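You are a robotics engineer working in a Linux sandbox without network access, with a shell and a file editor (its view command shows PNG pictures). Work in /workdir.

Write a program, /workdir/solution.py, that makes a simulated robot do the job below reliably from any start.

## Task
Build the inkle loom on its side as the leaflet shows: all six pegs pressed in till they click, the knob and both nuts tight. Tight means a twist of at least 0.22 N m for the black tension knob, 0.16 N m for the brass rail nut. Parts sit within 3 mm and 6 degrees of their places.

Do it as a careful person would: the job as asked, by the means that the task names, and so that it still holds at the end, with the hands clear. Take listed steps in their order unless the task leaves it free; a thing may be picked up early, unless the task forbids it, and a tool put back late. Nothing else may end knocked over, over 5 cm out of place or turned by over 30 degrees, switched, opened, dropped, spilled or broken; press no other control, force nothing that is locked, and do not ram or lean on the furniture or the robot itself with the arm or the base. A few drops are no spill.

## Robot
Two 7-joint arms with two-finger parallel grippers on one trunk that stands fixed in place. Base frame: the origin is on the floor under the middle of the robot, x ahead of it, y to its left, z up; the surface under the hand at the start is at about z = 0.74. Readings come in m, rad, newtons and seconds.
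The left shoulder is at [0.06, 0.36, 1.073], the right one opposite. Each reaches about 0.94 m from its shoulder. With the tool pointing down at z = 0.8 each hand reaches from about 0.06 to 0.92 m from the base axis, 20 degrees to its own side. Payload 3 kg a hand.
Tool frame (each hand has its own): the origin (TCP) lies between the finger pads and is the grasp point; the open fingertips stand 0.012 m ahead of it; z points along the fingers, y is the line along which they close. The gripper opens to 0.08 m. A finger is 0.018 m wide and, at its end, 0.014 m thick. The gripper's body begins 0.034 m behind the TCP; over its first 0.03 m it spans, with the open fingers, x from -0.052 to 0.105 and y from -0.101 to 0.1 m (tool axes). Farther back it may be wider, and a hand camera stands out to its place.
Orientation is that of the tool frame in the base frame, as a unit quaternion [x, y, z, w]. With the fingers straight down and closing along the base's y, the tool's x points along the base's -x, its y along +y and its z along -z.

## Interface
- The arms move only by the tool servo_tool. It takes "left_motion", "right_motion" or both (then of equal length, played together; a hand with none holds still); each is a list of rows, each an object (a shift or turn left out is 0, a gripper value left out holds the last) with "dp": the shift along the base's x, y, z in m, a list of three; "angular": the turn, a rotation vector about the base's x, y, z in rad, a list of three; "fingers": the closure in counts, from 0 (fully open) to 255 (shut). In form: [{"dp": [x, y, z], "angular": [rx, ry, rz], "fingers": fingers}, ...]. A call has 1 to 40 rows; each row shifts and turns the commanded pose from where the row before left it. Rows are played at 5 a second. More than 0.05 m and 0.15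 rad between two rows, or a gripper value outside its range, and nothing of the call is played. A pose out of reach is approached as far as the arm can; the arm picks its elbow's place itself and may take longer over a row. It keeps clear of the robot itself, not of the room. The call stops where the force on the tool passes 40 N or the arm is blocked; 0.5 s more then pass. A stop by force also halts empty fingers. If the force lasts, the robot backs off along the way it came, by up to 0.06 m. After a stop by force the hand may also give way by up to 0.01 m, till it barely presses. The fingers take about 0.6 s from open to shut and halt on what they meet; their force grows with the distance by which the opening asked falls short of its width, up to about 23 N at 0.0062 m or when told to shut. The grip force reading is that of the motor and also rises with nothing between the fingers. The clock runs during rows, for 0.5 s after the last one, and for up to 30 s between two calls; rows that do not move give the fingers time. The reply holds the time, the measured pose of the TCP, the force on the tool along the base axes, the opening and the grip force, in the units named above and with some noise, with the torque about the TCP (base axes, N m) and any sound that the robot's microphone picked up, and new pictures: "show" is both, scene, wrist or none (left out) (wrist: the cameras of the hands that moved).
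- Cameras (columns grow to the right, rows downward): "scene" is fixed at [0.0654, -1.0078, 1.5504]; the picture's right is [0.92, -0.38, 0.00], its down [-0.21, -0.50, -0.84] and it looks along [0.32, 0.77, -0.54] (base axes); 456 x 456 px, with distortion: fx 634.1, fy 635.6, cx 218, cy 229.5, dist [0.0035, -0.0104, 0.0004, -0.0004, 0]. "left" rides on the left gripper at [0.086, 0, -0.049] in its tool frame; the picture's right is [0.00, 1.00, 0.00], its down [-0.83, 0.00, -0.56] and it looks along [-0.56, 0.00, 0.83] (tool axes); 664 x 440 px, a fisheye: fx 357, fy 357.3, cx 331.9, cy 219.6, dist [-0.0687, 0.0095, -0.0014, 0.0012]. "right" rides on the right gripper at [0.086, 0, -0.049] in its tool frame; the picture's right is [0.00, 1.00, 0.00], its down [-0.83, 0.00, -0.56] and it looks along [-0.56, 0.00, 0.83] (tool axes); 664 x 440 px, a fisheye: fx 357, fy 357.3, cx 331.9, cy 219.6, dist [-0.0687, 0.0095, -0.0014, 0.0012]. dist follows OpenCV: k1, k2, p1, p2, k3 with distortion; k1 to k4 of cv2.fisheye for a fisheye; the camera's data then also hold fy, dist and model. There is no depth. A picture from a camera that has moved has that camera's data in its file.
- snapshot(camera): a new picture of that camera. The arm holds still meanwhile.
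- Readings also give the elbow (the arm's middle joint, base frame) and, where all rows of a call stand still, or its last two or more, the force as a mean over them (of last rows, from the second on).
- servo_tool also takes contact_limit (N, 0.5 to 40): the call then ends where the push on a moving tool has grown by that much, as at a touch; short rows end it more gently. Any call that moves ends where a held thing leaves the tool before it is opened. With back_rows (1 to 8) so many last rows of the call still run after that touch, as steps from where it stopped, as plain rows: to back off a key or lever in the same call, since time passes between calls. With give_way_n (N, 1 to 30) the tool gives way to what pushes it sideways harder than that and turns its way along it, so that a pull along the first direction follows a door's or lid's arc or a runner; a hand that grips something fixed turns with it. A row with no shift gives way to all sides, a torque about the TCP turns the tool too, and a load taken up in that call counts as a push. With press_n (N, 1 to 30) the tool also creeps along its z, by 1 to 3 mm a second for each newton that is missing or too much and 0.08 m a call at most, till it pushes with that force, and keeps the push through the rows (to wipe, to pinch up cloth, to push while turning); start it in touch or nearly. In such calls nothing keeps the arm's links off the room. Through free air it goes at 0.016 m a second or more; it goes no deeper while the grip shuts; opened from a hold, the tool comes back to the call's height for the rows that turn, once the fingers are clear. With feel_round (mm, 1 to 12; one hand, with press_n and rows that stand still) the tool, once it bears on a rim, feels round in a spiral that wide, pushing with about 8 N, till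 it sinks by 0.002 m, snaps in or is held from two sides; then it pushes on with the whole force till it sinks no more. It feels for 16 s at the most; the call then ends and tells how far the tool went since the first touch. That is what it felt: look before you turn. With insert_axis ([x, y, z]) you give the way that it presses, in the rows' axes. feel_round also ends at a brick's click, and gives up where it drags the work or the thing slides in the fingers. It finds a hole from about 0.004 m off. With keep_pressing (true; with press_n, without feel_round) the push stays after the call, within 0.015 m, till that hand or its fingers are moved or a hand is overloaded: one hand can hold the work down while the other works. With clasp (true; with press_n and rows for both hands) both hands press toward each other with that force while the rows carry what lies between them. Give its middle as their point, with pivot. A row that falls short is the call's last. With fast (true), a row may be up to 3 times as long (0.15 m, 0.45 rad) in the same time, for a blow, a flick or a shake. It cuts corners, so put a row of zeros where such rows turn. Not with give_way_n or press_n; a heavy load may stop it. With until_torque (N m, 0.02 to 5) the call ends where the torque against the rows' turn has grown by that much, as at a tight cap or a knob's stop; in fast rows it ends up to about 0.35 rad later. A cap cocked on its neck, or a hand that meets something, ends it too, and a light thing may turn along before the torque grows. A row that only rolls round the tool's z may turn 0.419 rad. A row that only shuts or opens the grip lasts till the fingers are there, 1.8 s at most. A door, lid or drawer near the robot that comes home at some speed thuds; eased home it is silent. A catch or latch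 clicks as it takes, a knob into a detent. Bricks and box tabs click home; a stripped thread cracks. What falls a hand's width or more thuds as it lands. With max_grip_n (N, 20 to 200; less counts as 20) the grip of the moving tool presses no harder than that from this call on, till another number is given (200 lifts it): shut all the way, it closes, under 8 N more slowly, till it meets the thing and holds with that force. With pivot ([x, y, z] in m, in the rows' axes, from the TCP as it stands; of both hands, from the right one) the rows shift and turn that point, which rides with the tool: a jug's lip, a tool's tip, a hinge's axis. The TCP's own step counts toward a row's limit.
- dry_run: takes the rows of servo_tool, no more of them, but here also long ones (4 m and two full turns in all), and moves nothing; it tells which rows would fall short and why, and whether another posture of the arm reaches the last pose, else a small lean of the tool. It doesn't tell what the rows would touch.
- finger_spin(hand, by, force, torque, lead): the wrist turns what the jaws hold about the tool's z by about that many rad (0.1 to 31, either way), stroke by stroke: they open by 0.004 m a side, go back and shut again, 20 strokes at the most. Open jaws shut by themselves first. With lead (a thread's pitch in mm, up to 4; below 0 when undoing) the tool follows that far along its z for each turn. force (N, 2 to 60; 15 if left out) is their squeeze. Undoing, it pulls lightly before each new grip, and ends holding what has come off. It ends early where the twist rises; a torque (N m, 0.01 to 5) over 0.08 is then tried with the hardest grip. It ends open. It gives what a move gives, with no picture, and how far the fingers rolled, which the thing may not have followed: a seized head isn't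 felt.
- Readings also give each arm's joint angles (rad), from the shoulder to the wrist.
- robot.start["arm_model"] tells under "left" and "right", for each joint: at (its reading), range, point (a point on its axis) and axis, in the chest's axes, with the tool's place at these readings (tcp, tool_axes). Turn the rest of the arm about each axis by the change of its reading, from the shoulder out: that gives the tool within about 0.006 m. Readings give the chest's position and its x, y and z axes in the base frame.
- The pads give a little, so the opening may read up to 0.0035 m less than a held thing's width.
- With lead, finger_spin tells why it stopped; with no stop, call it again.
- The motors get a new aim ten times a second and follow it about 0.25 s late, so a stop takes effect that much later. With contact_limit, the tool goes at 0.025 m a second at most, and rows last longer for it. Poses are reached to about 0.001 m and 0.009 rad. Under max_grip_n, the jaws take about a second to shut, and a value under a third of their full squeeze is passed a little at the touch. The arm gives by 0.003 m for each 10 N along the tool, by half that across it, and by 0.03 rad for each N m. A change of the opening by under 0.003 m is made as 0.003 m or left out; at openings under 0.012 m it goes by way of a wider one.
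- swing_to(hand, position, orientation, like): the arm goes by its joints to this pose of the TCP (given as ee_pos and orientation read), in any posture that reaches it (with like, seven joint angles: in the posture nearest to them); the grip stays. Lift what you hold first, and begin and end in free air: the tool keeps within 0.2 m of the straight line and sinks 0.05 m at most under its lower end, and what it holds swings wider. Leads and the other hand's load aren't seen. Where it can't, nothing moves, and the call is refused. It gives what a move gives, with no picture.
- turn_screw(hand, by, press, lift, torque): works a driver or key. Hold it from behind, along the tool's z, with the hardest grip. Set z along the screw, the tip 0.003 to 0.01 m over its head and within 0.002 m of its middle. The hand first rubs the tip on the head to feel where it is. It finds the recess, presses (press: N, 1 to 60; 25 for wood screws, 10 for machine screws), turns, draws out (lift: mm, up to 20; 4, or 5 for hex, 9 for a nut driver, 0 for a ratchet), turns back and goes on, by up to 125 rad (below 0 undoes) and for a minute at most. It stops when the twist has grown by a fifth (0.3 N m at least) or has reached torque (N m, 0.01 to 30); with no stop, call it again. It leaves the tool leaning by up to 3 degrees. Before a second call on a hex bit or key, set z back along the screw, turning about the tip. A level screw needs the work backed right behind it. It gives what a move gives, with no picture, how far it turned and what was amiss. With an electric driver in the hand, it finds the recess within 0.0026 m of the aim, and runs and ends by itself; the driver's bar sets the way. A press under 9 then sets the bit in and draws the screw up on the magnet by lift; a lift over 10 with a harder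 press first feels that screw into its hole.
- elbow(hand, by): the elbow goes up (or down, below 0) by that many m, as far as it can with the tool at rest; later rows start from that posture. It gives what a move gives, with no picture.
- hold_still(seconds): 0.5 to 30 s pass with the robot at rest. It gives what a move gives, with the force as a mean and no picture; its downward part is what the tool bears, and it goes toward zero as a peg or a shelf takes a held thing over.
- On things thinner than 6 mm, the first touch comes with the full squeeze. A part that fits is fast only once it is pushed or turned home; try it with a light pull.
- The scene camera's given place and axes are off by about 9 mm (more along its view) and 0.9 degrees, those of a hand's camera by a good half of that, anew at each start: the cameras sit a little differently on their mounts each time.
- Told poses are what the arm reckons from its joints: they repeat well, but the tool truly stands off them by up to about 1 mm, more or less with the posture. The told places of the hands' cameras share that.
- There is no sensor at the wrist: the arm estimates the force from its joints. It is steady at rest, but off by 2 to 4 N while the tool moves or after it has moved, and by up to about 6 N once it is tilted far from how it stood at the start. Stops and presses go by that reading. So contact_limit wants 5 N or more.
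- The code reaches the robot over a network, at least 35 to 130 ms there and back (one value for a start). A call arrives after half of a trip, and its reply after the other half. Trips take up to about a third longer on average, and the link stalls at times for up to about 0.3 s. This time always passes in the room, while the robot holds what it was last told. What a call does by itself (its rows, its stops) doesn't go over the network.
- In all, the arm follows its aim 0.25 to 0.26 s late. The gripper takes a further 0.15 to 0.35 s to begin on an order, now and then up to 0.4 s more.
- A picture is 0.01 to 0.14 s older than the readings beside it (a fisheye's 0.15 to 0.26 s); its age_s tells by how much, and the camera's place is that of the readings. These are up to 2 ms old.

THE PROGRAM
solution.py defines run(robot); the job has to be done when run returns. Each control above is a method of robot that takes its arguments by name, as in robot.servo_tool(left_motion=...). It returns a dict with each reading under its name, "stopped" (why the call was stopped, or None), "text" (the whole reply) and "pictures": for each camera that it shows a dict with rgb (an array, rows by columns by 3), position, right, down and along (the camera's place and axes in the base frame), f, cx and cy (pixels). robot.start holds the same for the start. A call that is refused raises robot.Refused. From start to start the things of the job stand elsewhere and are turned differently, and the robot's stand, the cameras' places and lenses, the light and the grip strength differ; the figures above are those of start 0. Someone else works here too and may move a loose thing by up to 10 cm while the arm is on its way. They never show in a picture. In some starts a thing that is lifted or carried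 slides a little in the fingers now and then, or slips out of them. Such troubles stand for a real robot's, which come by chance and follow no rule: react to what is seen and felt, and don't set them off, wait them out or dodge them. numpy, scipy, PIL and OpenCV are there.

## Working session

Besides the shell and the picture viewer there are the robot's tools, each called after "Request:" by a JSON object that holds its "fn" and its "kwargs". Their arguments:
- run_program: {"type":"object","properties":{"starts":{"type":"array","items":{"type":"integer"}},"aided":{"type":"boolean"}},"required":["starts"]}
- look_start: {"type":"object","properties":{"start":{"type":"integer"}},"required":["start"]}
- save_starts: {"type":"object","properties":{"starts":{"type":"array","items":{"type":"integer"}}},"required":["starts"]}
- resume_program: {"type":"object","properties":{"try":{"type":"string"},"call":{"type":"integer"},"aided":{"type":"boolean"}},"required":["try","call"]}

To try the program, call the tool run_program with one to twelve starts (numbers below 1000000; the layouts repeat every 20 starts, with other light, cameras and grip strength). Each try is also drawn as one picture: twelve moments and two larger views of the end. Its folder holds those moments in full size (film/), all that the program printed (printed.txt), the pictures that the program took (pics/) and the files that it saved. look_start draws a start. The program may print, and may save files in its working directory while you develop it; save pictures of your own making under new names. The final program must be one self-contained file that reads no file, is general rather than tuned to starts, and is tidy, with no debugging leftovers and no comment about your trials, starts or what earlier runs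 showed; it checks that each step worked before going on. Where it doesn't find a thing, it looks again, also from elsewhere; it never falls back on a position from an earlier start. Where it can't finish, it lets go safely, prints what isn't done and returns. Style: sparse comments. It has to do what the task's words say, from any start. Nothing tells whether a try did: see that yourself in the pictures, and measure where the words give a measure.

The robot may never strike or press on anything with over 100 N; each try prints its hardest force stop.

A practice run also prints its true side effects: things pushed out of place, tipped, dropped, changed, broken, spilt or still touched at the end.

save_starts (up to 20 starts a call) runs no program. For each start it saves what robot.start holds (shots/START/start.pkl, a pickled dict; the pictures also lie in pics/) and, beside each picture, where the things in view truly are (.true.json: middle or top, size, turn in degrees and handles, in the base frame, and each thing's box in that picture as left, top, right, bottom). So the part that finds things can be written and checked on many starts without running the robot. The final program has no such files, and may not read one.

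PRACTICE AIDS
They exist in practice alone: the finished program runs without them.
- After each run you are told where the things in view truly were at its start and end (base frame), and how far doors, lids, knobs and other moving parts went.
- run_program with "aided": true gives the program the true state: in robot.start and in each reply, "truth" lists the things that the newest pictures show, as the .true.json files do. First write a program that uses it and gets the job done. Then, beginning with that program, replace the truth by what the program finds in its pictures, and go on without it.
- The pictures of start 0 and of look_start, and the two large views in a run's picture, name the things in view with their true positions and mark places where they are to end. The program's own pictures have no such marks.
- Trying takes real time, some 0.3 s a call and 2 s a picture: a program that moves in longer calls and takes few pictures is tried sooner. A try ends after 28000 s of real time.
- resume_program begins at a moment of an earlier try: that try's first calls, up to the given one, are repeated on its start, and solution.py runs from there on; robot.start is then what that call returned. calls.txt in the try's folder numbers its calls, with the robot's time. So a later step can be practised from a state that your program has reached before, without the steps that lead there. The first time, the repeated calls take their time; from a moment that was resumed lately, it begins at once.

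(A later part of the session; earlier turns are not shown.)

```bash
cd /workdir; ls; wc -l src/*.py; cat build.sh; cat src/7_job.py
```

```text
build.sh
data
dev
pics
runs
shots
solution.py
src
src_027
start0
   81 src/1_base.py
  177 src/2_shapes.py
  382 src/3_vision.py
  172 src/4_arm.py
  106 src/5_cell.py
  190 src/6_bench.py
  533 src/7_job.py
 1641 total
#!/bin/bash
cat /workdir/src/[0-9]_*.py > /workdir/dev/sol.py
# ---------------------------------------------------------------- handling parts

YAWS = np.radians(np.arange(0, 360, 15))
PITCHES = (0, -0.2, 0.25, -0.4, 0.5, -0.55, 0.65, 0.78, 0.9)
LIFTS = np.array([4, 5.5, 7, 8.5, 10, 11.5, 13]) * MM
ABOUT_FACE, UPSIDE_DOWN = pose(axes=rot(Z * np.pi)), pose(axes=DOWN)
# Heights in mm of a part's origin over the frame: where it meets its seat, and where it ends.
Seat = namedtuple("Seat", "at entry home")
# local is the part's pose in the tool's frame; lean is the hand's tilt at which it would stand upright.
Grasp = namedtuple("Grasp", "arm hand local lean merit")


def girth(part):
    return 2 * part.shape.solids[0].half[1]


def gape(part):
    return girth(part) + 0.013


def stroke(part):
    return girth(part), gape(part)


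def nearest_pitch(lean):
    return np.clip(lean, min(PITCHES), max(PITCHES))


def rise(hand):
    """The steepest way up in the plane of the fingers."""
    return unit(Z - hand[2, 1] * hand[:3, 1])


def upright(local, axes, point):
    """The hand's pose, turned as little as may be from the axes, that holds a part upright at the point."""
    axes = turn_onto(axes @ local[:3, 2], Z) @ axes
    return pose(point - axes @ local[:3, 3], axes)


def round_grips(part):
    """Ways to take a round part: the lean, the part's pose and the hand's poses."""
    either_way = part.shape in (WASHER, SLEEVE)
    for T in (part.T, part.T @ UPSIDE_DOWN)[:1 + either_way]:
        axis = T[:3, 2]
        if either_way and axis[2] < -0.1:
            continue
        heights = {PEG: [-10], SLEEVE: [25]} if axis[2] > 0.7 else {PEG: [-14, -42, -68], SLEEVE: [15]}
        sides = [YAWS] if length(axis[:2]) < 0.01 else [[heading(axis)], [heading(-axis)]]
        for height, yaws in product(heights.get(part.shape, [0]), sides):
            tilt = np.arctan2(axis @ rot(Z * yaws[0])[:, 0], axis[2])
            for pitch in {*PITCHES, nearest_pitch(tilt).round(3)} if height > -20 else PITCHES[:3]:
                yield wrap(pitch - tilt), T, [pose(apply(T, Z * height * MM), hand_axes(yaw, pitch)) for yaw in yaws]


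def rail_grips(rail):
    """Ways to take the rail; a grip off its middle counts as a lean, too."""
    T = rail.T if rail.axis[2] > 0 else rail.T @ UPSIDE_DOWN
    roll = np.arcsin(T[2, 1])
    for offset, lean in product(np.arange(0, 125, 5) * MM, np.arange(0, max(abs(roll) - 0.05, 0.01), 0.08)):
        middle = T @ pose(axes=rot(-X * np.copysign(lean, roll)))
        yield lean + 4 * offset, T, [middle @ turn @ pose(side * offset * X) @ UPSIDE_DOWN
                                     for turn, side in product((pose(), ABOUT_FACE), (-1, 1))]


def awkwardness(grasp):
    return abs(grasp.lean - nearest_pitch(grasp.lean)) + 0.2 * abs(grasp.lean) - 0.3 * grasp.merit


class Handler(Bench):
    """Picks parts up and sets them down."""

    def seated(self, seat, height):
        return self.frame.T @ pose(np.array([*seat.at, height]) * MM)

    def height(self, part):
        return (part.position[2] - self.frame.position[2]) / MM

    def seat_pose(self, arm, part, local, seat):
        """The best pose for putting the part on its seat, and its merit."""
        T = self.seated(seat, max(seat.home, seat.entry - 25))
        if part is self.rail:
            poses = [T @ inverse(local), T @ ABOUT_FACE @ inverse(local)]
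        else:
            poses = [upright(local, hand_axes(yaw), T[:3, 3]) for yaw in YAWS]
        merit = self.rate(arm, poses, stroke(part), part)
        best = np.argmax([m + (m > 0) * 0.1 * (1 + T[:3, 1] @ arm.T[:3, 1]) for m, T in zip(merit, poses)])
        return poses[best], merit[best]

    def grasps(self, part):
        """Each arm's best grasp, in one list for each lean, the least lean first."""
        ways = rail_grips(part) if part is self.rail else round_grips(part)
        highest = {WASHER: 13, RAIL: 10}.get(part.shape, 11.5) * MM
        for lean, T, hands in sorted(ways, key=lambda way: abs(way[0])):
            found = []
            for arm in self.arms:
                for lift in LIFTS[(LIFTS <= highest) & (LIFTS * abs(hands[0][2, 0]) < 6.5 * MM)]:
                    poses = [shifted(hand, rise(hand) * lift) for hand in hands]
                    merit = self.rate(arm, poses, stroke(part), part)
                    if merit.max() > 0:
                        hand = poses[merit.argmax()]
                        merit = min(merit.max(), 1) - 80 * lift - length(part.position - arm.chain.shoulder)
                        found.append(Grasp(arm, hand, inverse(hand) @ T, lean, merit))
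                        break
            yield found

    def fetch(self, part, seat):
        """Takes the part in a grasp from which it can go on its seat, setting it down between if need be."""
        if part.parent in self.arms:
            return part.parent
        for _ in range(6):
            if part.parent is None:
                self.find(part)
            options = []
            for grasps in self.grasps(part):
                options += grasps
                fitting = [grasp for grasp in grasps
                           if part.shape not in THREADS or (part.axis[2] > 0.9999 and abs(grasp.lean) < 0.01)]
                merits = [self.seat_pose(grasp.arm, part, grasp.local, seat)[1] for grasp in fitting]
                ranked = [(grasp.merit + min(merit, 1), grasp) for grasp, merit in zip(fitting, merits) if merit > 0]
                if ranked:
                    return self.pick(part, max(ranked, key=lambda pair: pair[0])[1])
            if options and part is not self.rail:
                self.lay(self.pick(part, min(options, key=awkwardness)), seat)
            else:
                self.make_room(part)
        raise Trouble(f"the {part.shape.name} won't stand upright")

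    def pick(self, part, grasp):
        arm, hand, up, others = grasp.arm, grasp.hand, rise(grasp.hand), self.others(part)
        part.put(hand @ grasp.local, part.parent)
        arm.open(gape(part))
        facing = wrap(heading(np.cross(hand[:3, 1], Z)) - heading(part.position - arm.chain.shoulder))
        yaw = facing - np.copysign(np.pi / 2, facing)
        side = self.look(arm, part.position, *((0.23, yaw, 0.4) if part is self.rail else (0.16, yaw, -0.1)))
        if part.parent is self.holder:
            self.sight(self.holder, side)
            hand = part.T @ inverse(grasp.local)
        self.travel(arm, shifted(hand, up * 0.055))
        views, seen = [side, self.snap(arm)], part.copy()
        turn = (0, 0, 2) if part is self.rail else (2, 2, 2) if abs(part.axis[2]) < 0.9999 else (0, 0, 0)
        fit(seen, views, others, (3, 3, 3, *turn), (10, 6, 4, 2))
        if min(quality(seen, view, others) for view in views) < 0.22:
            raise Trouble(f"the {part.shape.name} is not where it was")
        self.raise_out(seen)
        slew = rot(Z * rotvec(seen.T[:3, :3] @ part.T[:3, :3].T)[2])
        hand = pose(hand[:3, 3] + seen.position - part.position, slew @ hand[:3, :3])
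        part.put(seen.T, part.parent)
        above = shifted(hand, up * 0.014)
        arm.creep(above)
        arm.settle(above)
        shallow = part is self.washer and grasp.local[2, 3] > 0.008
        if arm.lower(0.018 if shallow else 0.014, 0.0015 if shallow else 0.003, up):
            hand = shifted(hand, up * ((arm.T - hand)[:3, 3] @ up + 0.5 * MM))
        for _ in range(3):
            arm.settle(hand)
            local = inverse(arm.T) @ part.T
            arm.open(0)
            excess = arm.opening - girth(part)
            if -4 * MM < excess < 2.5 * MM:
                break
            arm.open(gape(part))
            hand = shifted(hand, up * np.copysign(MM, excess))
        else:
            raise Trouble(f"the fingers missed the {part.shape.name}")
        self.taken_from = Thing(part.shape, part.local, part.parent)
        long_way = local[:3, 0 if part is self.rail else 2]
        local = pose(local[:3, 3] * [1, 0, 1], turn_onto(long_way, long_way * [1, 0, 1]) @ local[:3, :3])
        arm.load = part.put(arm.T @ local, arm)
        arm.shift(Z * 0.025, 0.006)
        return arm

    def release(self, arm, parent=None):
        part, arm.load = arm.load, None
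        part.put(part.T, parent)
        arm.open(gape(part))

    def set_down(self, arm, goal, parent=None):
        self.travel(arm, shifted(goal, Z * 0.015))
        arm.settle(shifted(goal, Z * 0.015))
        if arm.lower(0.018, 0.003):
            arm.shift(Z * MM)
        self.release(arm, parent)
        arm.shift(Z * 0.04, 0.01)

    def put_back(self, arm):
        if arm.load:
            self.set_down(arm, self.taken_from.T @ inverse(arm.load.local), self.taken_from.parent)

    def free_spots(self, arm, users):
        """Spots on the board for the load, the most roomy and easily reached first."""
        spots = apply(self.board.T, list(product(np.arange(-0.06, 0.13, 0.02), np.arange(-0.33, 0.34, 0.02), [0])))
        free = Scene(self.others(self.floor, arm.load)).distances(spots + 0.005 * Z).min(0)
        far = np.max([np.min([length((spots - user.chain.shoulder)[:, :2]) for user in group], 0)
                      for group in (users, [arm])], 0)
        away = np.minimum(length(spots - self.taken_from.position), 0.06)
        cost = 0.5 * np.maximum(far - 0.68, 0) - np.minimum(free, 0.09) - 0.3 * away
        return [tuple(spot) for spot in spots[np.argsort(cost)[:120:4]]]

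    def lay(self, arm, seat):
        """Sets the load down where an arm that gets to its seat can take it again: upright, or else on its side."""
        part, straight = arm.load, shifted(UPSIDE_DOWN, Z * LIFTS[0])
        users = [user for user in self.arms if self.seat_pose(user, part, straight, seat)[1] > 0] or self.arms

        @lru_cache
        def handy(spot):
            hands = [pose(spot + 0.016 * Z, hand_axes(yaw)) for yaw in YAWS]
            return max(self.rate(user, hands, stroke(part)).max() for user in users)

        lean = np.arctan2(part.local[0, 2], -part.local[2, 2])
        limit = {PEG: -1, SLEEVE: 0.2}.get(part.shape, np.pi)
        tilts = [(wrap(pitch - lean), pitch) for pitch in {*PITCHES, nearest_pitch(lean)}]
        tilts.sort(key=lambda pair: abs(pair[0]) if abs(pair[0]) < limit else 1 + abs(abs(pair[0]) - np.pi / 2))
        for (tilt, pitch), least, spot in product(tilts[:5], (0.9, 0), self.free_spots(arm, users)):
            if handy(spot) < least:
                continue
            poses = []
            for yaw in YAWS:
                axes = hand_axes(yaw, pitch)
                points = apply(part.local, skin(part.shape)) @ axes.T
                poses.append(pose(spot - np.array([*points.mean(0)[:2], points[:, 2].min() - 2 * MM]), axes))
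            merit = self.rate(arm, poses, stroke(part))
            if abs(tilt) > 0.45:
                ends = np.array([(T @ part.local)[:3, 2] for T in poses])
                merit = np.where(merit > 0, merit + 0.5 + 0.5 * ends @ unit(arm.chain.shoulder - spot), -1)
            if merit.max() > 0:
                return self.set_down(arm, poses[merit.argmax()])
        raise Trouble(f"there is no room to set the {part.shape.name} down")

    def make_room(self, part):
        """Slides the frame away from a part that lies too close to it for the hand."""
        here, loom = self.frame.T, [thing for thing in self.things if self.frame in (thing, thing.parent)]
        around, beams = Scene(self.others(self.floor, part, *loom)), skin(Shape("beams", FRAME.solids[:4]), 0.012)
        points = apply(part.T, skin(part.shape, 0.02))
        rest = np.array([thing.position for thing in self.small if thing not in loom] + [part.position])
        tight = min(around.clearance(apply(here, beams)), 0.008) - MM
        touching = min(Scene([self.frame]).clearance(points), 0) - 0.004

        def moved(motion):
            middle = apply(here, LOOM.solids[0].centre)
            return pose(middle + [*motion[:2], 0], rot(Z * motion[2])) @ pose(-middle) @ here

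        def room(motion):
            box = Scene([Thing(LOOM, moved(motion))])
            return (min(box.distances(points).min(), 0.06) + 0.3 * np.minimum(box.distances(rest), 0.07).sum()
                    - 0.05 * length(motion * [1, 1, 0.3]))

        def free(T):
            on_board = abs(apply(inverse(self.board.T) @ T, LOOM.solids[0].centre)[:2]) < [0.09, 0.24]
            return (on_board.all() and around.clearance(apply(T, beams)) > tight
                    and Scene([Thing(FRAME, T)]).clearance(points) > touching)

        motions = np.mgrid[-0.1:0.11:0.01, -0.16:0.17:0.02, -0.45:0.46:0.075].reshape(3, -1).T
        gains = np.array([room(motion) for motion in motions]) - room(np.zeros(3))
        for motion in motions[np.argsort(-gains)][:(gains > 0.01).sum() * (points[:, 2].min() < FRAME_Z - 0.005)]:
            if all(free(moved(motion * share)) for share in np.linspace(1, 0.1, 10)):
                way = [moved(motion * share) for share in np.linspace(0, 1, 31)]
                grips = [self.hold(arm, way[::10], loom) for arm in self.arms]
                if all(grip is not None for grip in grips):
                    return self.slide(way, grips)
        raise Trouble(f"the fingers can't get at the {part.shape.name}")

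    def hold(self, arm, way, loom):
        """A pose, in the frame's axes, from which the hand can lead its end by the post or by the rail."""
        end = np.sign(self.frame.T[1, 0] * arm.chain.shoulder[1])
        x, z, yaws = (130, POST_TOP + 9, (0, np.pi)) if self.rail in loom else (160, POST_TOP - 5, YAWS)
        for pitch in (0, 0.25, -0.25):
            grips = [pose(np.array([end * x, 0, z]) * MM, hand_axes(yaw, pitch)) for yaw in yaws]
            merit = np.min([self.rate(arm, [T @ grip for grip in grips], (0.045,), *loom) for T in way], 0)
            if merit.max() > 0:
                return grips[merit.argmax()]

    def slide(self, way, grips):
        for arm, grip in zip(self.arms, grips):
            arm.open(0.045)
            (self.travel if arm is self.left else self.cross)(arm, shifted(self.frame.T @ grip, Z * 0.04))
            self.sight(self.frame, self.snap(arm))
            arm.creep(self.frame.T @ grip)
            arm.settle(self.frame.T @ grip)
        for arm in self.arms:
            arm.open(0)
        rows = {arm.side + "_motion": arm.rows([T @ inverse(way[0]) @ arm.T for T in way[1:]]) for arm in self.arms}
        self.left.call("servo_tool", contact_limit=25, **rows)
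        self.frame.put(min(way, key=lambda T: length((T @ grips[0] - self.left.T)[:3, 3])))
        for arm in self.arms:
            arm.open(0.045)
        self.find_plate(self.frame)


# ---------------------------------------------------------------- the job

# Where to try next, in mm along the hand's x and y, when a part has missed its seat.
SEARCH = [(0, 0), (0, 0), (1.3, 0), (-1.3, 0), (0, 1.3), (0, -1.3), (2.6, 0), (-2.6, 0),
          (1.5, 1.5), (-1.5, -1.5), (1.5, -1.5), (-1.5, 1.5)]
SLIDES = (0, 2.5, 5, 7.5)
TRIES = 10
THREADS = {KNOB: (1.25, 0.28), NUT: (1.0, 0.2)}


class Job(Handler):
    def sight_load(self, arm, view, slack, drops=(0,)):
        """Follows the held part, which may have slid in the fingers; slack counts in its own axes."""
        part = arm.load
        seen = Thing(part.shape, pose(), part.copy())
        starts = [shifted(part.T, -Z * drop * MM) for drop in drops]
        if fit_best(seen, starts, [view], self.others(part), slack, (12, 7, 4, 2), lead=0.15) > 0.2:
            part.put(seen.T, arm)

    def approach(self, arm, seat):
        hand, merit = self.seat_pose(arm, arm.load, arm.load.local, seat)
        if merit < 0:
            raise Trouble(f"the {arm.load.shape.name} can't get to its seat in this grasp")
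        self.travel(arm, shifted(hand, Z * (seat.entry + 22 - max(seat.home, seat.entry - 25)) * MM))

    def engage(self, arm, seat):
        """Brings a round part over its seat and lowers it until it has entered."""
        part, clicks = arm.load, arm.clicks
        self.approach(arm, seat)
        across, hover = unit(arm.T[:3, 1] * [1, 1, 0]), 8 if part.shape is PEG else 4
        for k, (x, y) in enumerate(SEARCH):
            view, drops = self.snap(arm), SLIDES if k == 0 and part.shape is not PEG else (0,)
            if k < 2:
                self.sight_load(arm, view, (0.4 + 0.3 * k, 0.4 + 0.3 * k, 0.8, 1.5, 1.5, 0), drops)
            try:
                self.sight(self.frame, view)
            except Trouble:
                if k == 0:
                    raise
                # The frame has come up with the part, so the part is on it after all.
                arm.lower(hover * MM)
                return
            point = self.seated(seat, seat.entry + hover)[:3, 3] + (x * np.cross(across, Z) + y * across) * MM
            goal = upright(part.local, arm.T[:3, :3], point)
            arm.creep(goal)
            arm.settle(goal, apply(part.local, Z * skin(part.shape)[:, 2].min()))
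            bears = arm.lower((hover + 7 + 3 * (part.shape is PEG)) * MM)
            # In its hole a peg yields to a push; beside the hole it does not.
            if part.shape is PEG and (arm.clicks > clicks or not bears or arm.press(14) > 0.8 * MM):
                return
            if self.height(part) < seat.entry - 4:
                return
            if k == 0 and part.shape is not PEG:
                part.put(shifted(part.T, Z * MM * (seat.entry - self.height(part))), arm)
            arm.shift(Z * MM * hover)
        raise Trouble(f"the {part.shape.name} does not find its seat")

    def engage_rail(self, arm, seat):
        """Lowers the rail onto both studs. An end that misses tips it in the fingers, which shows."""
        rail, slack, hung = self.rail, (0.1, 0.5, 3, 0, 3, 0.5), np.ones(2)
        self.approach(arm, seat)
        for x, y in SEARCH[1:]:
            view = self.snap(arm)
            self.sight_load(arm, view, slack, SLIDES)
            self.sight(self.frame, view)
            T = self.seated(seat, seat.entry + 4)
            if T[:3, 0] @ rail.T[:3, 0] < 0:
                T = T @ ABOUT_FACE
            aside = y * hung
            nudge = pose(np.array([x, aside.mean(), 0]) * MM, rot(Z * (aside[1] - aside[0]) / (2 * STUDS[1][0])))
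            goal = T @ nudge @ inverse(rail.local)
            arm.creep(goal)
            arm.settle(goal, rail.local[:3, 3], 0.002)
            arm.lower(0.011)
            self.sight_load(arm, self.snap(arm), slack)
            ends = apply(inverse(self.frame.T) @ rail.T, np.array([(*at, 0) for at in STUDS]) * MM)[:, 2] / MM
            hung = ends > seat.entry - 3
            if not hung.any():
                return
            arm.shift(Z * 0.025, 0.008)
        raise Trouble("the rail does not find its studs")

    def gauge(self, part, seat, view, least=0.25):
        """How many mm above its home the part stands on its seat, or None if it is not seen there."""
        self.sight(self.frame, view)
        seen = Thing(part.shape, pose(), self.frame)
        starts = [self.seated(seat, height) for height in np.arange(seat.home, min(seat.entry, seat.home + 13), 3)]
        slack = {PEG: (1.5, 1.5, 3, 2, 2, 0), RAIL: (0.4, 0.4, 3, 1, 3, 0.2)}.get(part.shape, (0.4, 0.4, 3, 1, 1, 0))
        if fit_best(seen, starts, [view], self.others(part), slack, (6, 4, 2)) > least:
            part.put(seen.T, self.frame)
            return self.height(part) - seat.home

    def inspect(self, arm, part, seat):
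        arm.shift(Z * 0.05, 0.015)
        gap = self.gauge(part, seat, self.snap(arm))
        for yaw in (-0.9, 0.9):
            if gap is None:
                gap = self.gauge(part, seat, self.look(arm, self.seated(seat, seat.home)[:3, 3], 0.18, yaw, 0.1))
        if gap is None:
            part.put(pose([*part.position[:2], BOARD_Z]))
            raise Trouble(f"the {part.shape.name} is not on its seat")
        return gap

    def straddle(self, part, seat, openings, above):
        """Puts a hand over a part that is on its seat, the TCP so many mm above the part's origin."""
        poses = [pose(part.position + Z * above * MM, hand_axes(yaw)) for yaw in YAWS]
        merits = [(self.rate(arm, poses, openings, part), arm) for arm in self.arms]
        merit, arm = max(merits, key=lambda pair: pair[0].max())
        if merit.max() < 0:
            raise Trouble(f"no hand gets at the {part.shape.name}")
        goal = poses[merit.argmax()]
        arm.open(max(openings))
        self.travel(arm, shifted(goal, Z * 0.04))
        self.gauge(part, seat, self.snap(arm))
        goal[:2, 3] = part.position[:2]
        arm.creep(goal)
        arm.settle(goal)
        return arm

    def press_in(self, peg, seat):
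        """Presses a peg home in the grip or, if that does not make it click, with the fingertips."""
        clicks = self.left.clicks + self.right.clicks
        if peg.parent is not self.frame:
            arm = self.fetch(peg, seat)
            self.engage(arm, seat)
            if self.left.clicks + self.right.clicks == clicks:
                arm.press(17)
            self.release(arm, self.frame)
            arm.shift(Z * 0.03)
        if self.left.clicks + self.right.clicks == clicks:
            arm = self.straddle(peg, seat, (0,), 20)
            if not arm.lower(0.012 + (self.height(peg) - seat.home) * MM):
                peg.put(pose([*peg.position[:2], BOARD_Z]))
                raise Trouble("the peg is not in its hole")
            arm.press(32)
            gap = arm.T[2, 3] - 0.012 - self.seated(seat, seat.home)[2, 3]
            arm.shift(Z * 0.03)
            if self.left.clicks + self.right.clicks == clicks and gap > 1.5 * MM:
                raise Trouble("the peg is not home")

    def slip_on(self, part, seat):
        if part.parent is self.frame and self.height(part) < seat.home + 2:
            return
        arm = self.fetch(part, seat)
        (self.engage_rail if part is self.rail else self.engage)(arm, seat)
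        drops = np.arange(0, self.height(part) - seat.home + 4, 2) * MM
        free = self.rate(arm, [shifted(arm.T, -Z * drop) for drop in drops], stroke(part), part) > 0
        arm.lower(drops[np.cumprod(free).sum() - 1] * free[0], 0.003)
        if self.height(part) > seat.entry - (5 if part is self.rail else 15):
            raise Trouble(f"the {part.shape.name} sticks on its way down")
        self.release(arm, self.frame)
        if self.inspect(arm, part, seat) > 2:
            raise Trouble(f"the {part.shape.name} is not home")

    def screw_on(self, part, seat):
        lead, torque = THREADS[part.shape]
        if part.parent is self.frame:
            arm = self.straddle(part, seat, stroke(part), 4)
        else:
            arm = self.fetch(part, seat)
            self.engage(arm, seat)
            arm.lower(0.006)
            arm.load = None
            part.put(part.T, self.frame)
        for _ in range(8):
            stopped = arm.call("finger_spin", hand=arm.side, by=4 * np.pi, lead=lead, torque=torque)["stopped"]
            gap = self.gauge(part, seat, self.snap(arm))
            if gap is None:
                break
            arm.settle(pose(self.seated(seat, seat.home + gap + 4)[:3, 3], turn_onto(arm.T[:3, 2], -Z) @ arm.T[:3, :3]))
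            if stopped and gap < 1.5:
                self.tighten(arm, part, seat)
                if self.inspect(arm, part, seat) < 2:
                    return
                break
        self.inspect(arm, part, seat)
        raise Trouble(f"the {part.shape.name} is not tight")

    def tighten(self, arm, part, seat):
        """Turns on with the hardest grip until the frame turns along or the fingers must have slipped."""
        centre, start = self.seated(seat, 0)[:3, 3], heading(self.frame.T[:3, 0])
        rolls = [pose(centre, rot(-Z * turn)) @ pose(-centre) for turn in (0.04, 0.08)]
        arm.open(0)
        with suppress(Trouble):
            for _ in range(8):
                arm.play([{"angular": [0, 0, -0.02]}] * 4)
                self.sight(self.frame, self.snap(arm), *[roll @ self.frame.T for roll in rolls])
                if abs(wrap(heading(self.frame.T[:3, 0]) - start)) > 0.04:
                    break
        arm.open(gape(part))

    def steps(self):
        holes = sorted(HOLES, key=lambda at: -length(self.seated(Seat(at, 0, 0), 0)[:3, 3] - self.left.chain.shoulder))
        return [*[(self.press_in, peg, Seat(at, 91, 80)) for peg, at in zip(self.pegs, holes)],
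                (self.slip_on, self.washer, Seat(BOLT, BOLT_TIP + 1.5, 1.5)),
                (self.slip_on, self.sleeve, Seat(BOLT, BOLT_TIP + 35, 38)),
                (self.screw_on, self.knob, Seat(BOLT, BOLT_TIP + 11.5, 84.5)),
                (self.slip_on, self.rail, Seat((0, 0), STUD_TIP + 6, POST_TOP + 6)),
                *[(self.screw_on, nut, Seat(at, STUD_TIP + 11.5, POST_TOP + 23.5))
                  for nut, at in zip(self.nuts, STUDS)]]

    def recover(self, part, seat):
        """Sees where things are now. A load is put back, unless it was just the frame that had moved."""
        before = self.seated(seat, 0)
        self.find_plate(self.frame)
        if length((self.seated(seat, 0) - before)[:3, 3]) < 0.005:
            for arm in self.arms:
                self.put_back(arm)
        spot = self.seated(seat, seat.home)[:3, 3]
        if part.parent in (None, self.frame) and length((part.position - spot)[:2]) < 0.02:
            views = [self.look(self.nearest(spot), spot, 0.2, yaw, 0.1) for yaw in (-0.9, 0.9)]
            if None in [self.gauge(part, seat, view, 0.35) for view in views]:
                part.put(pose([*spot[:2], BOARD_Z]))
        if part.shape is PEG:
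            self.count_pegs()

    def attempt(self, step, *task):
        for count in range(TRIES):
            try:
                if count and task:
                    self.recover(*task)
                return step(*task)
            except self.mishaps as trouble:
                if count == TRIES - 1:
                    raise
                print(f"Trying again, as {trouble}.")

    def build(self):
        todo = [*self.pegs, self.washer, self.sleeve, self.knob, self.rail, *self.nuts]
        try:
            self.attempt(self.survey)
            for step, part, seat in self.steps():
                self.attempt(step, part, seat)
                part.put(self.seated(seat, seat.home), self.frame)
                todo.remove(part)
            print("The loom is built.")
        except self.mishaps as trouble:
            print(f"Giving up, as {trouble}. Not done: {', '.join(part.shape.name for part in todo)}.")
        for action, arm in product((self.put_back, self.put_back, self.park), self.arms):
            with suppress(*self.mishaps):
                action(arm)


def run(robot):
    Job(robot).build()
```

```bash
cd /workdir; cat src/6_bench.py
```

```text
# ---------------------------------------------------------------- keeping track of the kit

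SEEN, WIDE = 0.3, (12, 8, 5, 3, 2)
PLATES = {BOARD: (BOARD_Z, range(-12, 13, 2), 0.3), FRAME: (FRAME_Z, range(0, 360, 4), 0.3),
          HOLDER: (0.768, range(0, 180, 3), 0.47), RAIL: (0.764, range(0, 180, 3), 0.6)}


class Bench(Cell):
    """Finds the parts and follows where they are."""

    def __init__(self, robot):
        super().__init__(robot)
        self.frame, self.holder, self.rail = (Thing(shape, pose()) for shape in (FRAME, HOLDER, RAIL))
        self.small = self.washer, self.sleeve, self.knob, *self.nuts = [
            Thing(shape, pose()) for shape in (WASHER, SLEEVE, KNOB, NUT, NUT)]
        self.pegs = self.socketed()
        self.things += [self.frame, self.holder, self.rail, *self.small, *self.pegs]

    def socketed(self):
        """A peg for each socket of the holder, beginning on the side of the frame."""
        pegs = [Thing(PEG, pose(np.array([*at, 79]) * MM), self.holder) for at in SOCKETS]
        return sorted(pegs, key=lambda peg: length(peg.position - self.right.chain.shoulder))

    def within(self, points, far=0.2):
        """Whether the points lie where this kit is laid out."""
        x, y = np.moveaxis(apply(inverse(self.board.T), points)[..., :2], -1, 0)
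        return (-0.22 < x) & (x < far) & (-0.6 < y) & (y < 0.53)

    def overview(self, arm, spot):
        return self.look(arm, spot, 0.4, -heading(spot - arm.chain.shoulder), 0.5)

    def scans(self, near):
        """Pictures from above, from one place after another, beginning near the given point."""
        spots = [apply(self.board.T, [x, y, 0]) for y in (0, -0.33, 0.33) for x in (0.03, -0.08)]
        for spot in sorted(spots, key=lambda spot: length(spot - near)):
            yield self.overview(self.nearest(spot), spot)

    def survey(self):
        views = []
        for view in self.scans(self.board.position):
            views.append(view)
            if self.match(self.board, views) and self.match(self.frame, views):
                break
        else:
            raise Trouble("the frame on its board is not in sight")
        for arm, y in ((self.right, -0.33), (self.left, 0.33)):
            views.append(self.overview(arm, apply(self.board.T, [0.03, y, 0])))
            self.calibrate(arm)
        for plate in (self.board, self.holder, self.rail):
            self.match(plate, views)
        self.find_leaflet(views)
        for part in self.small:
            places = [(place, score - length(place - view.T[:3, 3]))
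                      for view in views for place, score in self.candidates(part, view)]
            if places:
                part.put(pose(max(places, key=lambda pair: pair[1])[0]))
        self.count_pegs()

    def find_leaflet(self, views):
        """Narrows the room that is left for the leaflet to where it stands, if that is clearly seen."""
        turns = [rot(Z * yaw) @ LEAFLET_LEAN for yaw in np.arange(-0.39, 0.4, 0.03)]
        feet = product(np.arange(0.18, 0.3, 0.006), np.arange(-0.16, 0.17, 0.01), [-0.01])
        poses = [pose(foot, turn) for foot, turn in product(feet, turns)]
        T, contrast = find_sheet(views, self.board.T @ poses)
        if contrast > 0.07:
            self.leaflet.put(T).shape = LEAFLET

    def calibrate(self, arm):
        """Learns how the hand's camera is mounted, from views of the frame."""
        for _ in range(3):
            middle = apply(self.frame.T, [0.02, 0.07, 0])
            views = [self.look(arm, middle, *way) for way in
                     ((0.26, -1.7, 0.1), (0.22, -0.9, 0.6), (0.3, 0, -0.1), (0.22, 0.7, 0.6), (0.25, 1.5, 0.1))]
            arm.lens.error = np.zeros(6)
            fit(self.frame, views, [], (20, 20, 0.3, 0, 0, 6), (20, *WIDE), lens=True)
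            if min(quality(self.frame, view, []) for view in views) > SEEN:
                return
            arm.lens.error = np.zeros(6)
            self.find_plate(self.frame)
        raise Trouble("the camera could not be checked on the frame")

    def match(self, plate, views):
        """Finds a flat thing in the pictures; tells whether it is there."""
        z, yaws, least = PLATES[plate.shape]
        hidden, allowed = [self.holder] if plate is self.rail else [], None if plate is self.board else self.within
        T, score = find_flat(plate.shape, views, z, np.radians(yaws), hidden, allowed)
        before, enough = plate.T, SEEN if views[0].lens.error.any() else SEEN / 2
        found = score > least and fit(plate.put(T), views, self.others(plate), (15, 15, 0.3, 0, 0, 4), WIDE) > enough
        if not found:
            plate.put(before)
        return found

    def find_plate(self, plate):
        if not any(self.match(plate, [view]) for view in self.scans(plate.position)):
            raise Trouble(f"the {plate.shape.name} is not in sight")

    def level(self, points):
        """The height of what lies flat under the points."""
        scene = Scene([self.floor, self.rests, self.frame, self.holder])
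        scene.keep(~scene.round)
        return np.array([1 - scene.cast(np.array([x, y, 1]), -Z[None])[0][0] for x, y, _ in points])

    def sunk(self, part):
        """How deep the part would lie in the surface under its middle."""
        return self.level([part.position])[0] - apply(part.T, skin(part.shape))[:, 2].min()

    def raise_out(self, part):
        return part.put(shifted(part.T, Z * self.sunk(part) * (0 < self.sunk(part) < 0.004)), part.parent)

    def candidates(self, part, view):
        """Where the picture has something that may be this part, and how likely it is."""
        known = [thing.only(part.shape.solids[0].stuff) for thing in self.others(part)] + [self.leaflet]
        middle, found = 0.025 if part is self.sleeve else 0.008, []
        for place, score in blobs(view, part.shape, known, FRAME_Z + middle):
            on_plate = self.level([place])[0] > FRAME_Z - 0.005
            place = place if on_plate else view.on_level(view.project(place), BOARD_Z + middle)
            if self.within(place, 0.33):
                found.append((place, score * (0.5 if on_plate else 1)))
        return found

    def examine(self, part):
        """Looks at a loose round part from two sides, and at its neighbours; tells whether it is there."""
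        target, arm = part.position, self.nearest(part.position)
        views = [self.look(arm, target, 0.2, yaw, -0.2) for yaw in (-0.9, 0.9)]
        found = []
        for thing in [part] + [thing for thing in self.small if thing.parent is None and thing is not part]:
            places = [(min(length(place - thing.position), 0.05) - 0.02 * score, place) for view in views
                      for place, score in self.candidates(thing, view) if length(place - target) < 0.14]
            guesses = [place for _, place in sorted(places, key=lambda pair: pair[0])]
            for guess in [*guesses[:4], target] if thing is part else guesses[:1]:
                seen, score = recognise(thing.shape, views, guess, self.others(thing))
                if score > SEEN and self.sunk(seen) < 0.012:
                    found.append(self.raise_out(thing.put(seen.T)))
                    break
        return part in found

    def find(self, part):
        """Brings the pose of a loose part up to date, searching for it if need be."""
        if part is self.rail:
            return self.find_rail()
        before = part.position
        if self.within(before, 0.33) and self.examine(part):
            if length(part.position - before) < 0.04 or self.examine(part):
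                return
        for view in self.scans(before):
            places = sorted(self.candidates(part, view), key=lambda pair: -pair[1])[:10]
            seen = [recognise(part.shape, [view], place, self.others(part)) for place, _ in places]
            seen.sort(key=lambda pair: -pair[1])
            if any(self.examine(part.put(thing.T)) for thing, score in seen[:2] if score > SEEN / 3):
                return
        part.put(pose())
        raise Trouble(f"the {part.shape.name} is not in sight")

    def count_pegs(self):
        """Sees which sockets of the holder have a peg, and searches for the pegs that are missing."""
        self.find_plate(self.holder)
        middle, full = self.holder.position + 0.04 * Z, self.socketed()
        views = [self.look(self.nearest(middle), middle, 0.24, yaw, 0.1) for yaw in (-0.9, 0.9)]
        waiting = [peg for peg in self.pegs if peg.parent in (None, self.holder)]
        lost = [peg.T for peg in waiting if peg.parent is None]
        others = self.others(*waiting)
        fit(self.holder, views, self.others(self.holder, *waiting) + full, (4, 4, 0.5, 0, 0, 2))
        standing = [peg for peg in full if fit(peg, views, others, (1.5, 1.5, 1, 1, 1, 0), (4, 2)) > SEEN]
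        for peg, seen in zip(waiting, standing):
            peg.put(seen.T, self.holder)
        for peg in waiting[len(standing):]:
            self.find(peg.put(lost.pop() if lost else self.holder.T))

    def find_rail(self):
        for _ in range(2):
            rail, arm = self.rail, self.nearest(self.rail.position)
            if self.within(rail.position):
                ahead = wrap(2 * heading(rail.T[:3, 1])) / 2 - heading(rail.position - arm.chain.shoulder)
                views = [self.look(arm, rail.position, 0.25, *way) for way in ((ahead, 0.6), (ahead - 1, 0.2))]
                self.match(rail, views)
                starts = [rail.T @ pose(axes=rot(X * roll)) for roll in (0, -0.4, 0.4)]
                if fit_best(rail, starts, views, self.others(rail), (10, 10, 10, 20, 20, 20), WIDE) > 0.5:
                    return
            self.find_plate(rail)
        raise Trouble("the rail is not clearly seen")

    def sight(self, plate, view, *guesses):
        """Follows the frame or the holder in a close picture."""
        before, trials = plate.T, []
        for T in (before, *guesses):
            trials.append((fit(plate.put(T), [view], self.others(plate), (4, 4, 0.5, 0, 0, 2), (12, 7, 4, 2)), plate.T))
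        score, T = max(trials, key=lambda trial: trial[0])
        plate.put(T if score > 0.45 else before)
        if score <= 0.45:
            raise Trouble(f"the {plate.shape.name} is not where it was")
```

```bash
cd /workdir; cat src/5_cell.py; cat src/4_arm.py
```

```text
# ---------------------------------------------------------------- moving and looking

WAY_DOWN = np.outer([0, 0.03, 0.06], Z)


class Cell:
    """The two arms and what is known of the things before them."""

    def __init__(self, robot):
        self.robot, self.mishaps = robot, (Trouble, robot.Refused, ValueError, cv2.error)
        readings = dict(robot.start)
        self.arms = self.left, self.right = Arm(robot, "left", readings), Arm(robot, "right", readings)
        self.board = Thing(BOARD, pose([0.5, 0, BOARD_Z]))
        self.floor, self.rests = (Thing(shape, pose(), self.board) for shape in (FLOOR, RESTS))
        self.leaflet = Thing(LEAFLET_ROOM, pose([0.185, 0, -0.01], LEAFLET_LEAN), self.board)
        self.things = [self.floor, self.rests, self.leaflet]

    def nearest(self, point):
        return self.left if point[1] > 0.02 else self.right

    def others(self, *without):
        return [thing for thing in self.things if thing not in without]

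    def obstacles(self, *without):
        return Scene(self.others(self.left.load, self.right.load, *without))

    def rate(self, arm, poses, openings, *without):
        """How much room the joints and the hand have at each pose; negative where it can't be used."""
        raised = [shifted(T, Z * max(0, 0.98 - T[2, 3])) for T in poses]
        room = np.minimum(arm.chain.solve(poses)[1], arm.chain.solve(raised)[1])
        scene, beside = self.obstacles(*without), self.obstacles(*without).above(poses[0][2, 3] - 6 * MM)
        merit = np.full(len(poses), -1.0)
        for k in np.flatnonzero(room > 0.18):
            fingers, body = (apply(poses[k], points) for points in hand_skin(*openings))
            if all(scene.clearance(fingers + up) > 2 * MM and scene.clearance(body + up) > 4 * MM for up in WAY_DOWN):
                spare = min(beside.clearance(fingers) - 2 * MM, beside.clearance(body) - 4 * MM, 15 * MM)
                merit[k] = min(room[k], 0.7) + 40 * spare
        return merit

    def park(self, arm):
        side = np.sign(arm.chain.shoulder[1])
        if abs(arm.T[1, 3]) < 0.6 or arm.T[2, 3] < 1:
            self.cross(arm, pose([0.36, 0.64 * side, 1.03], hand_axes(0.7 * side)))

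    def travel(self, arm, goal):
        self.park(self.right if arm is self.left else self.left)
        self.cross(arm, goal)

    def cross(self, arm, goal):
        """Goes up, across above everything, and down."""
        if not arm.load and arm.gripping:
            arm.open(arm.opening + 0.013)
        points, scene = arm.points(), self.obstacles()
        joints, room = arm.chain.solve([goal])
        if room[0] < 0:
            raise Trouble("a place is out of reach")

        def turning(count):
            share = np.arange(count + 1)[:, None] / count
            return arm.chain.forward(arm.read("joint angles") * (1 - share) + joints * share)[0][:, :3, :3]

        turns = turning(40)
        level = SAFE_Z - (points @ turns[:, 2].T).min()
        speed = length(rotvec(turns[1:] @ turns[:-1].transpose(0, 2, 1))).max() * 40
        count = int(max(length(goal[:3, 3] - arm.T[:3, 3]) / 0.04, speed / 0.13)) + 1
        for level in level + np.arange(0, 0.13, 0.03):
            start, end = (shifted(T, Z * max(0, level - T[2, 3])) for T in (arm.T, goal))
            way = [pose(*pair) for pair in zip(np.linspace(start[:3, 3], end[:3, 3], count + 1), turning(count))][1:]
            if all(scene.clearance(apply(T, points)) > 0.015 for T in way):
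                break
        if start[2, 3] > arm.T[2, 3] + 2 * MM:
            arm.move(start, 0.025)
        sparse = arm.rows(way[::-1][::len(way) // 40 + 1][::-1])
        if "fall short" in self.robot.dry_run(**{arm.side + "_motion": sparse})["text"]:
            arm.shift(Z * max(0, level + 0.05 - arm.T[2, 3]))
            arm.swing(shifted(goal, Z * max(0, level + 0.05 - goal[2, 3])), joints[0])
        else:
            arm.play(arm.rows(way))
        slow = max(0, LOW_Z - apply(goal, points)[:, 2].min())
        arm.move(shifted(goal, Z * slow), 0.025)
        if slow:
            arm.creep(goal)

    def snap(self, arm):
        arm.rest(0.5)
        picture = self.robot.snapshot(camera=arm.side)["pictures"][arm.side]
        return View(picture, Thing(finger_shape(arm.opening), arm.T), arm.lens)

    def look(self, arm, target, distance, yaw=0.0, pitch=0.3):
        """A picture of the target from about the given direction; yaw counts from the arm's own heading."""
        yaw += heading(target - arm.chain.shoulder)
        choices = sorted(product(np.arange(-6, 7) * 0.3, (0, -0.2, 0.2, -0.5), (0, 0.02, 0.05, 0.09, 0.14)),
                         key=lambda c: abs(c[0]) + 2 * abs(c[1]) + 10 * c[2])
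        goals = []
        for turn, tip, back in choices:
            axes = hand_axes(yaw + turn, max(pitch + tip, -0.3))
            goals.append(pose(target - axes @ (GAZE * (distance + back) + CAMERA), axes))
        points, scene = arm.points(), self.obstacles()
        for goal, room in zip(goals, arm.chain.solve(goals)[1]):
            hand = apply(goal, points)
            if room > 0.2 and hand[:, 2].min() > LOW_Z and scene.clearance(hand) > 0.02:
                self.travel(arm, goal)
                return self.snap(arm)
        raise Trouble("there is no place to look from")


# ---------------------------------------------------------------- arms

class Chain:
    """Kinematics of one arm, for many postures at once."""

    def __init__(self, model, chest):
        self.rest = np.array(model["at"])
        self.low, self.high = np.array(model["range"]).T
        self.points = apply(chest, model["point"])
        self.axes = unit(np.array(model["axis"]) @ chest[:3, :3].T)
        self.tool = chest @ pose(model["tcp"], rot(rotvec(np.array(model["tool_axes"]).T)))
        self.shoulder = self.points[0]

    def forward(self, q):
        T, axes, points = np.tile(np.eye(4), (len(q), 1, 1)), [], []
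        for axis, point, turn in zip(self.axes, self.points, (q - self.rest).T):
            axes.append(T[:, :3, :3] @ axis)
            points.append(T[:, :3, :3] @ point + T[:, :3, 3])
            step = np.tile(np.eye(4), (len(q), 1, 1))
            step[:, :3, :3] = rot(turn[:, None] * axis)
            step[:, :3, 3] = point - step[:, :3, :3] @ point
            T = T @ step
        return T @ self.tool, np.stack(axes, 1), np.stack(points, 1)

    def solve(self, goals, seed=None):
        """Joint angles with the elbow up, and how far (rad) they stay from any limit."""
        goals = np.array(goals)
        q = np.tile([0.0, 0.1, 0.0, 2.0, 0.0, 1.0, 0.0] if seed is None else seed, (len(goals), 1))
        if seed is None:
            wrist = goals[:, :3, 3] - 0.2 * goals[:, :3, 2] - self.shoulder
            q[:, 0] = heading(wrist.T) * np.sign(self.axes[0, 2])
            T, axes, _ = self.forward(q)
            swing = np.einsum("nji,nj->ni", T[:, :3, :3], goals[:, :3, 1])
            middle = (self.low[6] + self.high[6]) / 2
            roll = np.arctan2(-swing[:, 0], swing[:, 1]) * np.sign((axes[:, 6] * T[:, :3, 2]).sum(1))
            q[:, 6] = middle + wrap(roll - middle)
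        for k in range(24):
            T, axes, points = self.forward(q)
            miss = np.hstack([goals[:, :3, 3] - T[:, :3, 3],
                              0.3 * rotvec(goals[:, :3, :3] @ T[:, :3, :3].transpose(0, 2, 1))])
            J = np.concatenate([np.cross(axes, T[:, None, :3, 3] - points), 0.3 * axes], 2)
            pull = -0.3 * q * [0, 0, 1, 0, 0, 0, 0] * (k < 16)
            rest = miss - np.einsum("nji,nj->ni", J, pull)
            step = pull + (J @ np.linalg.solve(J.transpose(0, 2, 1) @ J + 1e-4 * np.eye(6), rest[..., None]))[..., 0]
            q = np.clip(q + step / np.maximum(1, abs(step).max(1) / 0.4)[:, None], self.low, self.high)
        room = np.minimum(np.minimum(q - self.low, self.high - q).min(1), q[:, 3] - 0.6)
        return q, np.where(length(miss) < 0.001, room, -1.0)


class Arm:
    def __init__(self, robot, side, readings):
        self.robot, self.side, self.readings = robot, side, readings
        chest = pose(readings["chest position"], np.array(readings["chest axes"]).T)
        self.chain = Chain(readings["arm_model"][side], chest)
        self.lens = Lens()
        self.load, self.shut, self.clicks = None, False, 0

    def read(self, name):
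        return np.array(self.readings[f"{self.side}_{name}"], float)

    @property
    def T(self):
        return pose(self.read("ee_pos"), Rotation.from_quat(self.read("orientation")).as_matrix())

    @property
    def opening(self):
        return float(self.read("width"))

    @property
    def gripping(self):
        return self.shut and self.opening > 0.005

    @property
    def push(self):
        return self.read("wrist_force")[2]

    def call(self, control, **arguments):
        reply = getattr(self.robot, control)(**arguments)
        self.readings.update(reply)
        self.clicks += "snap" in reply["text"]
        if self.load and (self.opening < 0.008 or "left the tool" in (reply["stopped"] or "")):
            part, self.load = self.load, None
            part.put(pose([*part.position[:2], BOARD_Z]))
            raise Trouble(f"the {part.shape.name} slipped out of the fingers")
        return reply

    def play(self, rows, may_stop=False, **options):
        for first in range(0, len(rows), 40):
            reply = self.call("servo_tool", **{self.side + "_motion": rows[first:first + 40]}, **options)
            if reply["stopped"] and not may_stop:
                raise Trouble(f"the {self.side} hand was stopped on its way")
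            if reply["stopped"]:
                break
        return reply

    def line(self, goal, step=0.035):
        """Poses along the straight way to the goal."""
        shift, turn = goal[:3, 3] - self.T[:3, 3], rotvec(goal[:3, :3] @ self.T[:3, :3].T)
        count = int(max(length(shift) / step, length(turn) / 0.13)) + 1
        shares = np.arange(1, count + 1) / count
        return [pose(self.T[:3, 3] + share * shift, rot(share * turn) @ self.T[:3, :3]) for share in shares]

    def rows(self, poses):
        return [{"dp": (b[:3, 3] - a[:3, 3]).tolist(), "angular": rotvec(b[:3, :3] @ a[:3, :3].T).tolist()}
                for a, b in zip([self.T] + poses, poses)]

    def move(self, goal, step=0.035, **options):
        return self.play(self.rows(self.line(goal, step)), **options)

    def shift(self, by, step=0.035, **options):
        return self.move(shifted(self.T, by), step, **options)

    def creep(self, goal):
        """Moves slowly, and gives up at a touch."""
        self.move(goal, 0.005, contact_limit=10)

    def settle(self, goal, tip=np.zeros(3), slew=0.012):
        """Trims the pose until this point of the tool is where the goal has it."""
        for _ in range(6):
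            miss = apply(goal, tip) - apply(self.T, tip)
            turn = rotvec(goal[:3, :3] @ self.T[:3, :3].T)
            if length(turn) > 0.012:
                self.move(goal)
            elif length(miss[:2]) > 0.3 * MM or abs(miss[2]) > 0.8 * MM or abs(turn[2]) > slew:
                self.play([{"dp": (0.8 * miss).tolist(), "angular": [0, 0, 0.8 * turn[2]]}])
            else:
                return

    def lower(self, distance, step=0.002, up=Z):
        """Goes down until it has gone that far or bears on something; tells whether it does."""
        goal, left = self.T[:3, 3] @ up - distance, distance
        while True:
            stopped = self.shift(-left * up, step, may_stop=True, contact_limit=5)["stopped"]
            before, left = left, self.T[:3, 3] @ up - goal
            if not stopped:
                return left > 2 * MM
            if before - left < MM:
                return True

    def press(self, force):
        """Pushes down in steps until something clicks or the force is reached; tells how far it sank under load."""
        idle, clicks, start, loaded = self.push, self.clicks, self.T[:3, 3], []
        for _ in range(int(force / 2) + 6):
            self.shift([*0.5 * (start - self.T[:3, 3])[:2], -2 * MM])
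            if self.push - idle > 5:
                loaded.append(self.T[2, 3])
            if self.clicks > clicks or self.push - idle > force:
                break
        self.shift(Z * max(0, self.push - idle) / 2000)
        return max(loaded, default=start[2]) - self.T[2, 3]

    def open(self, width):
        self.shut = width == 0
        row = [{"fingers": int(np.clip(255 * (1 - width / 0.08), 0, 255))}]
        if self.play(row, may_stop=True)["stopped"]:
            self.shift(Z * MM)
            self.play(row)

    def rest(self, seconds=0.5):
        return self.call("hold_still", seconds=seconds)

    def swing(self, goal, joints):
        quaternion = Rotation.from_matrix(goal[:3, :3]).as_quat()
        return self.call("swing_to", hand=self.side, position=goal[:3, 3].tolist(),
                         orientation=quaternion.tolist(), like=joints.tolist())

    def points(self):
        """Points on the hand and its load, in the tool's frame."""
        points = hand_skin(round(self.opening, 3))
        return np.vstack([*points, apply(self.load.local, skin(self.load.shape))] if self.load else points)
```

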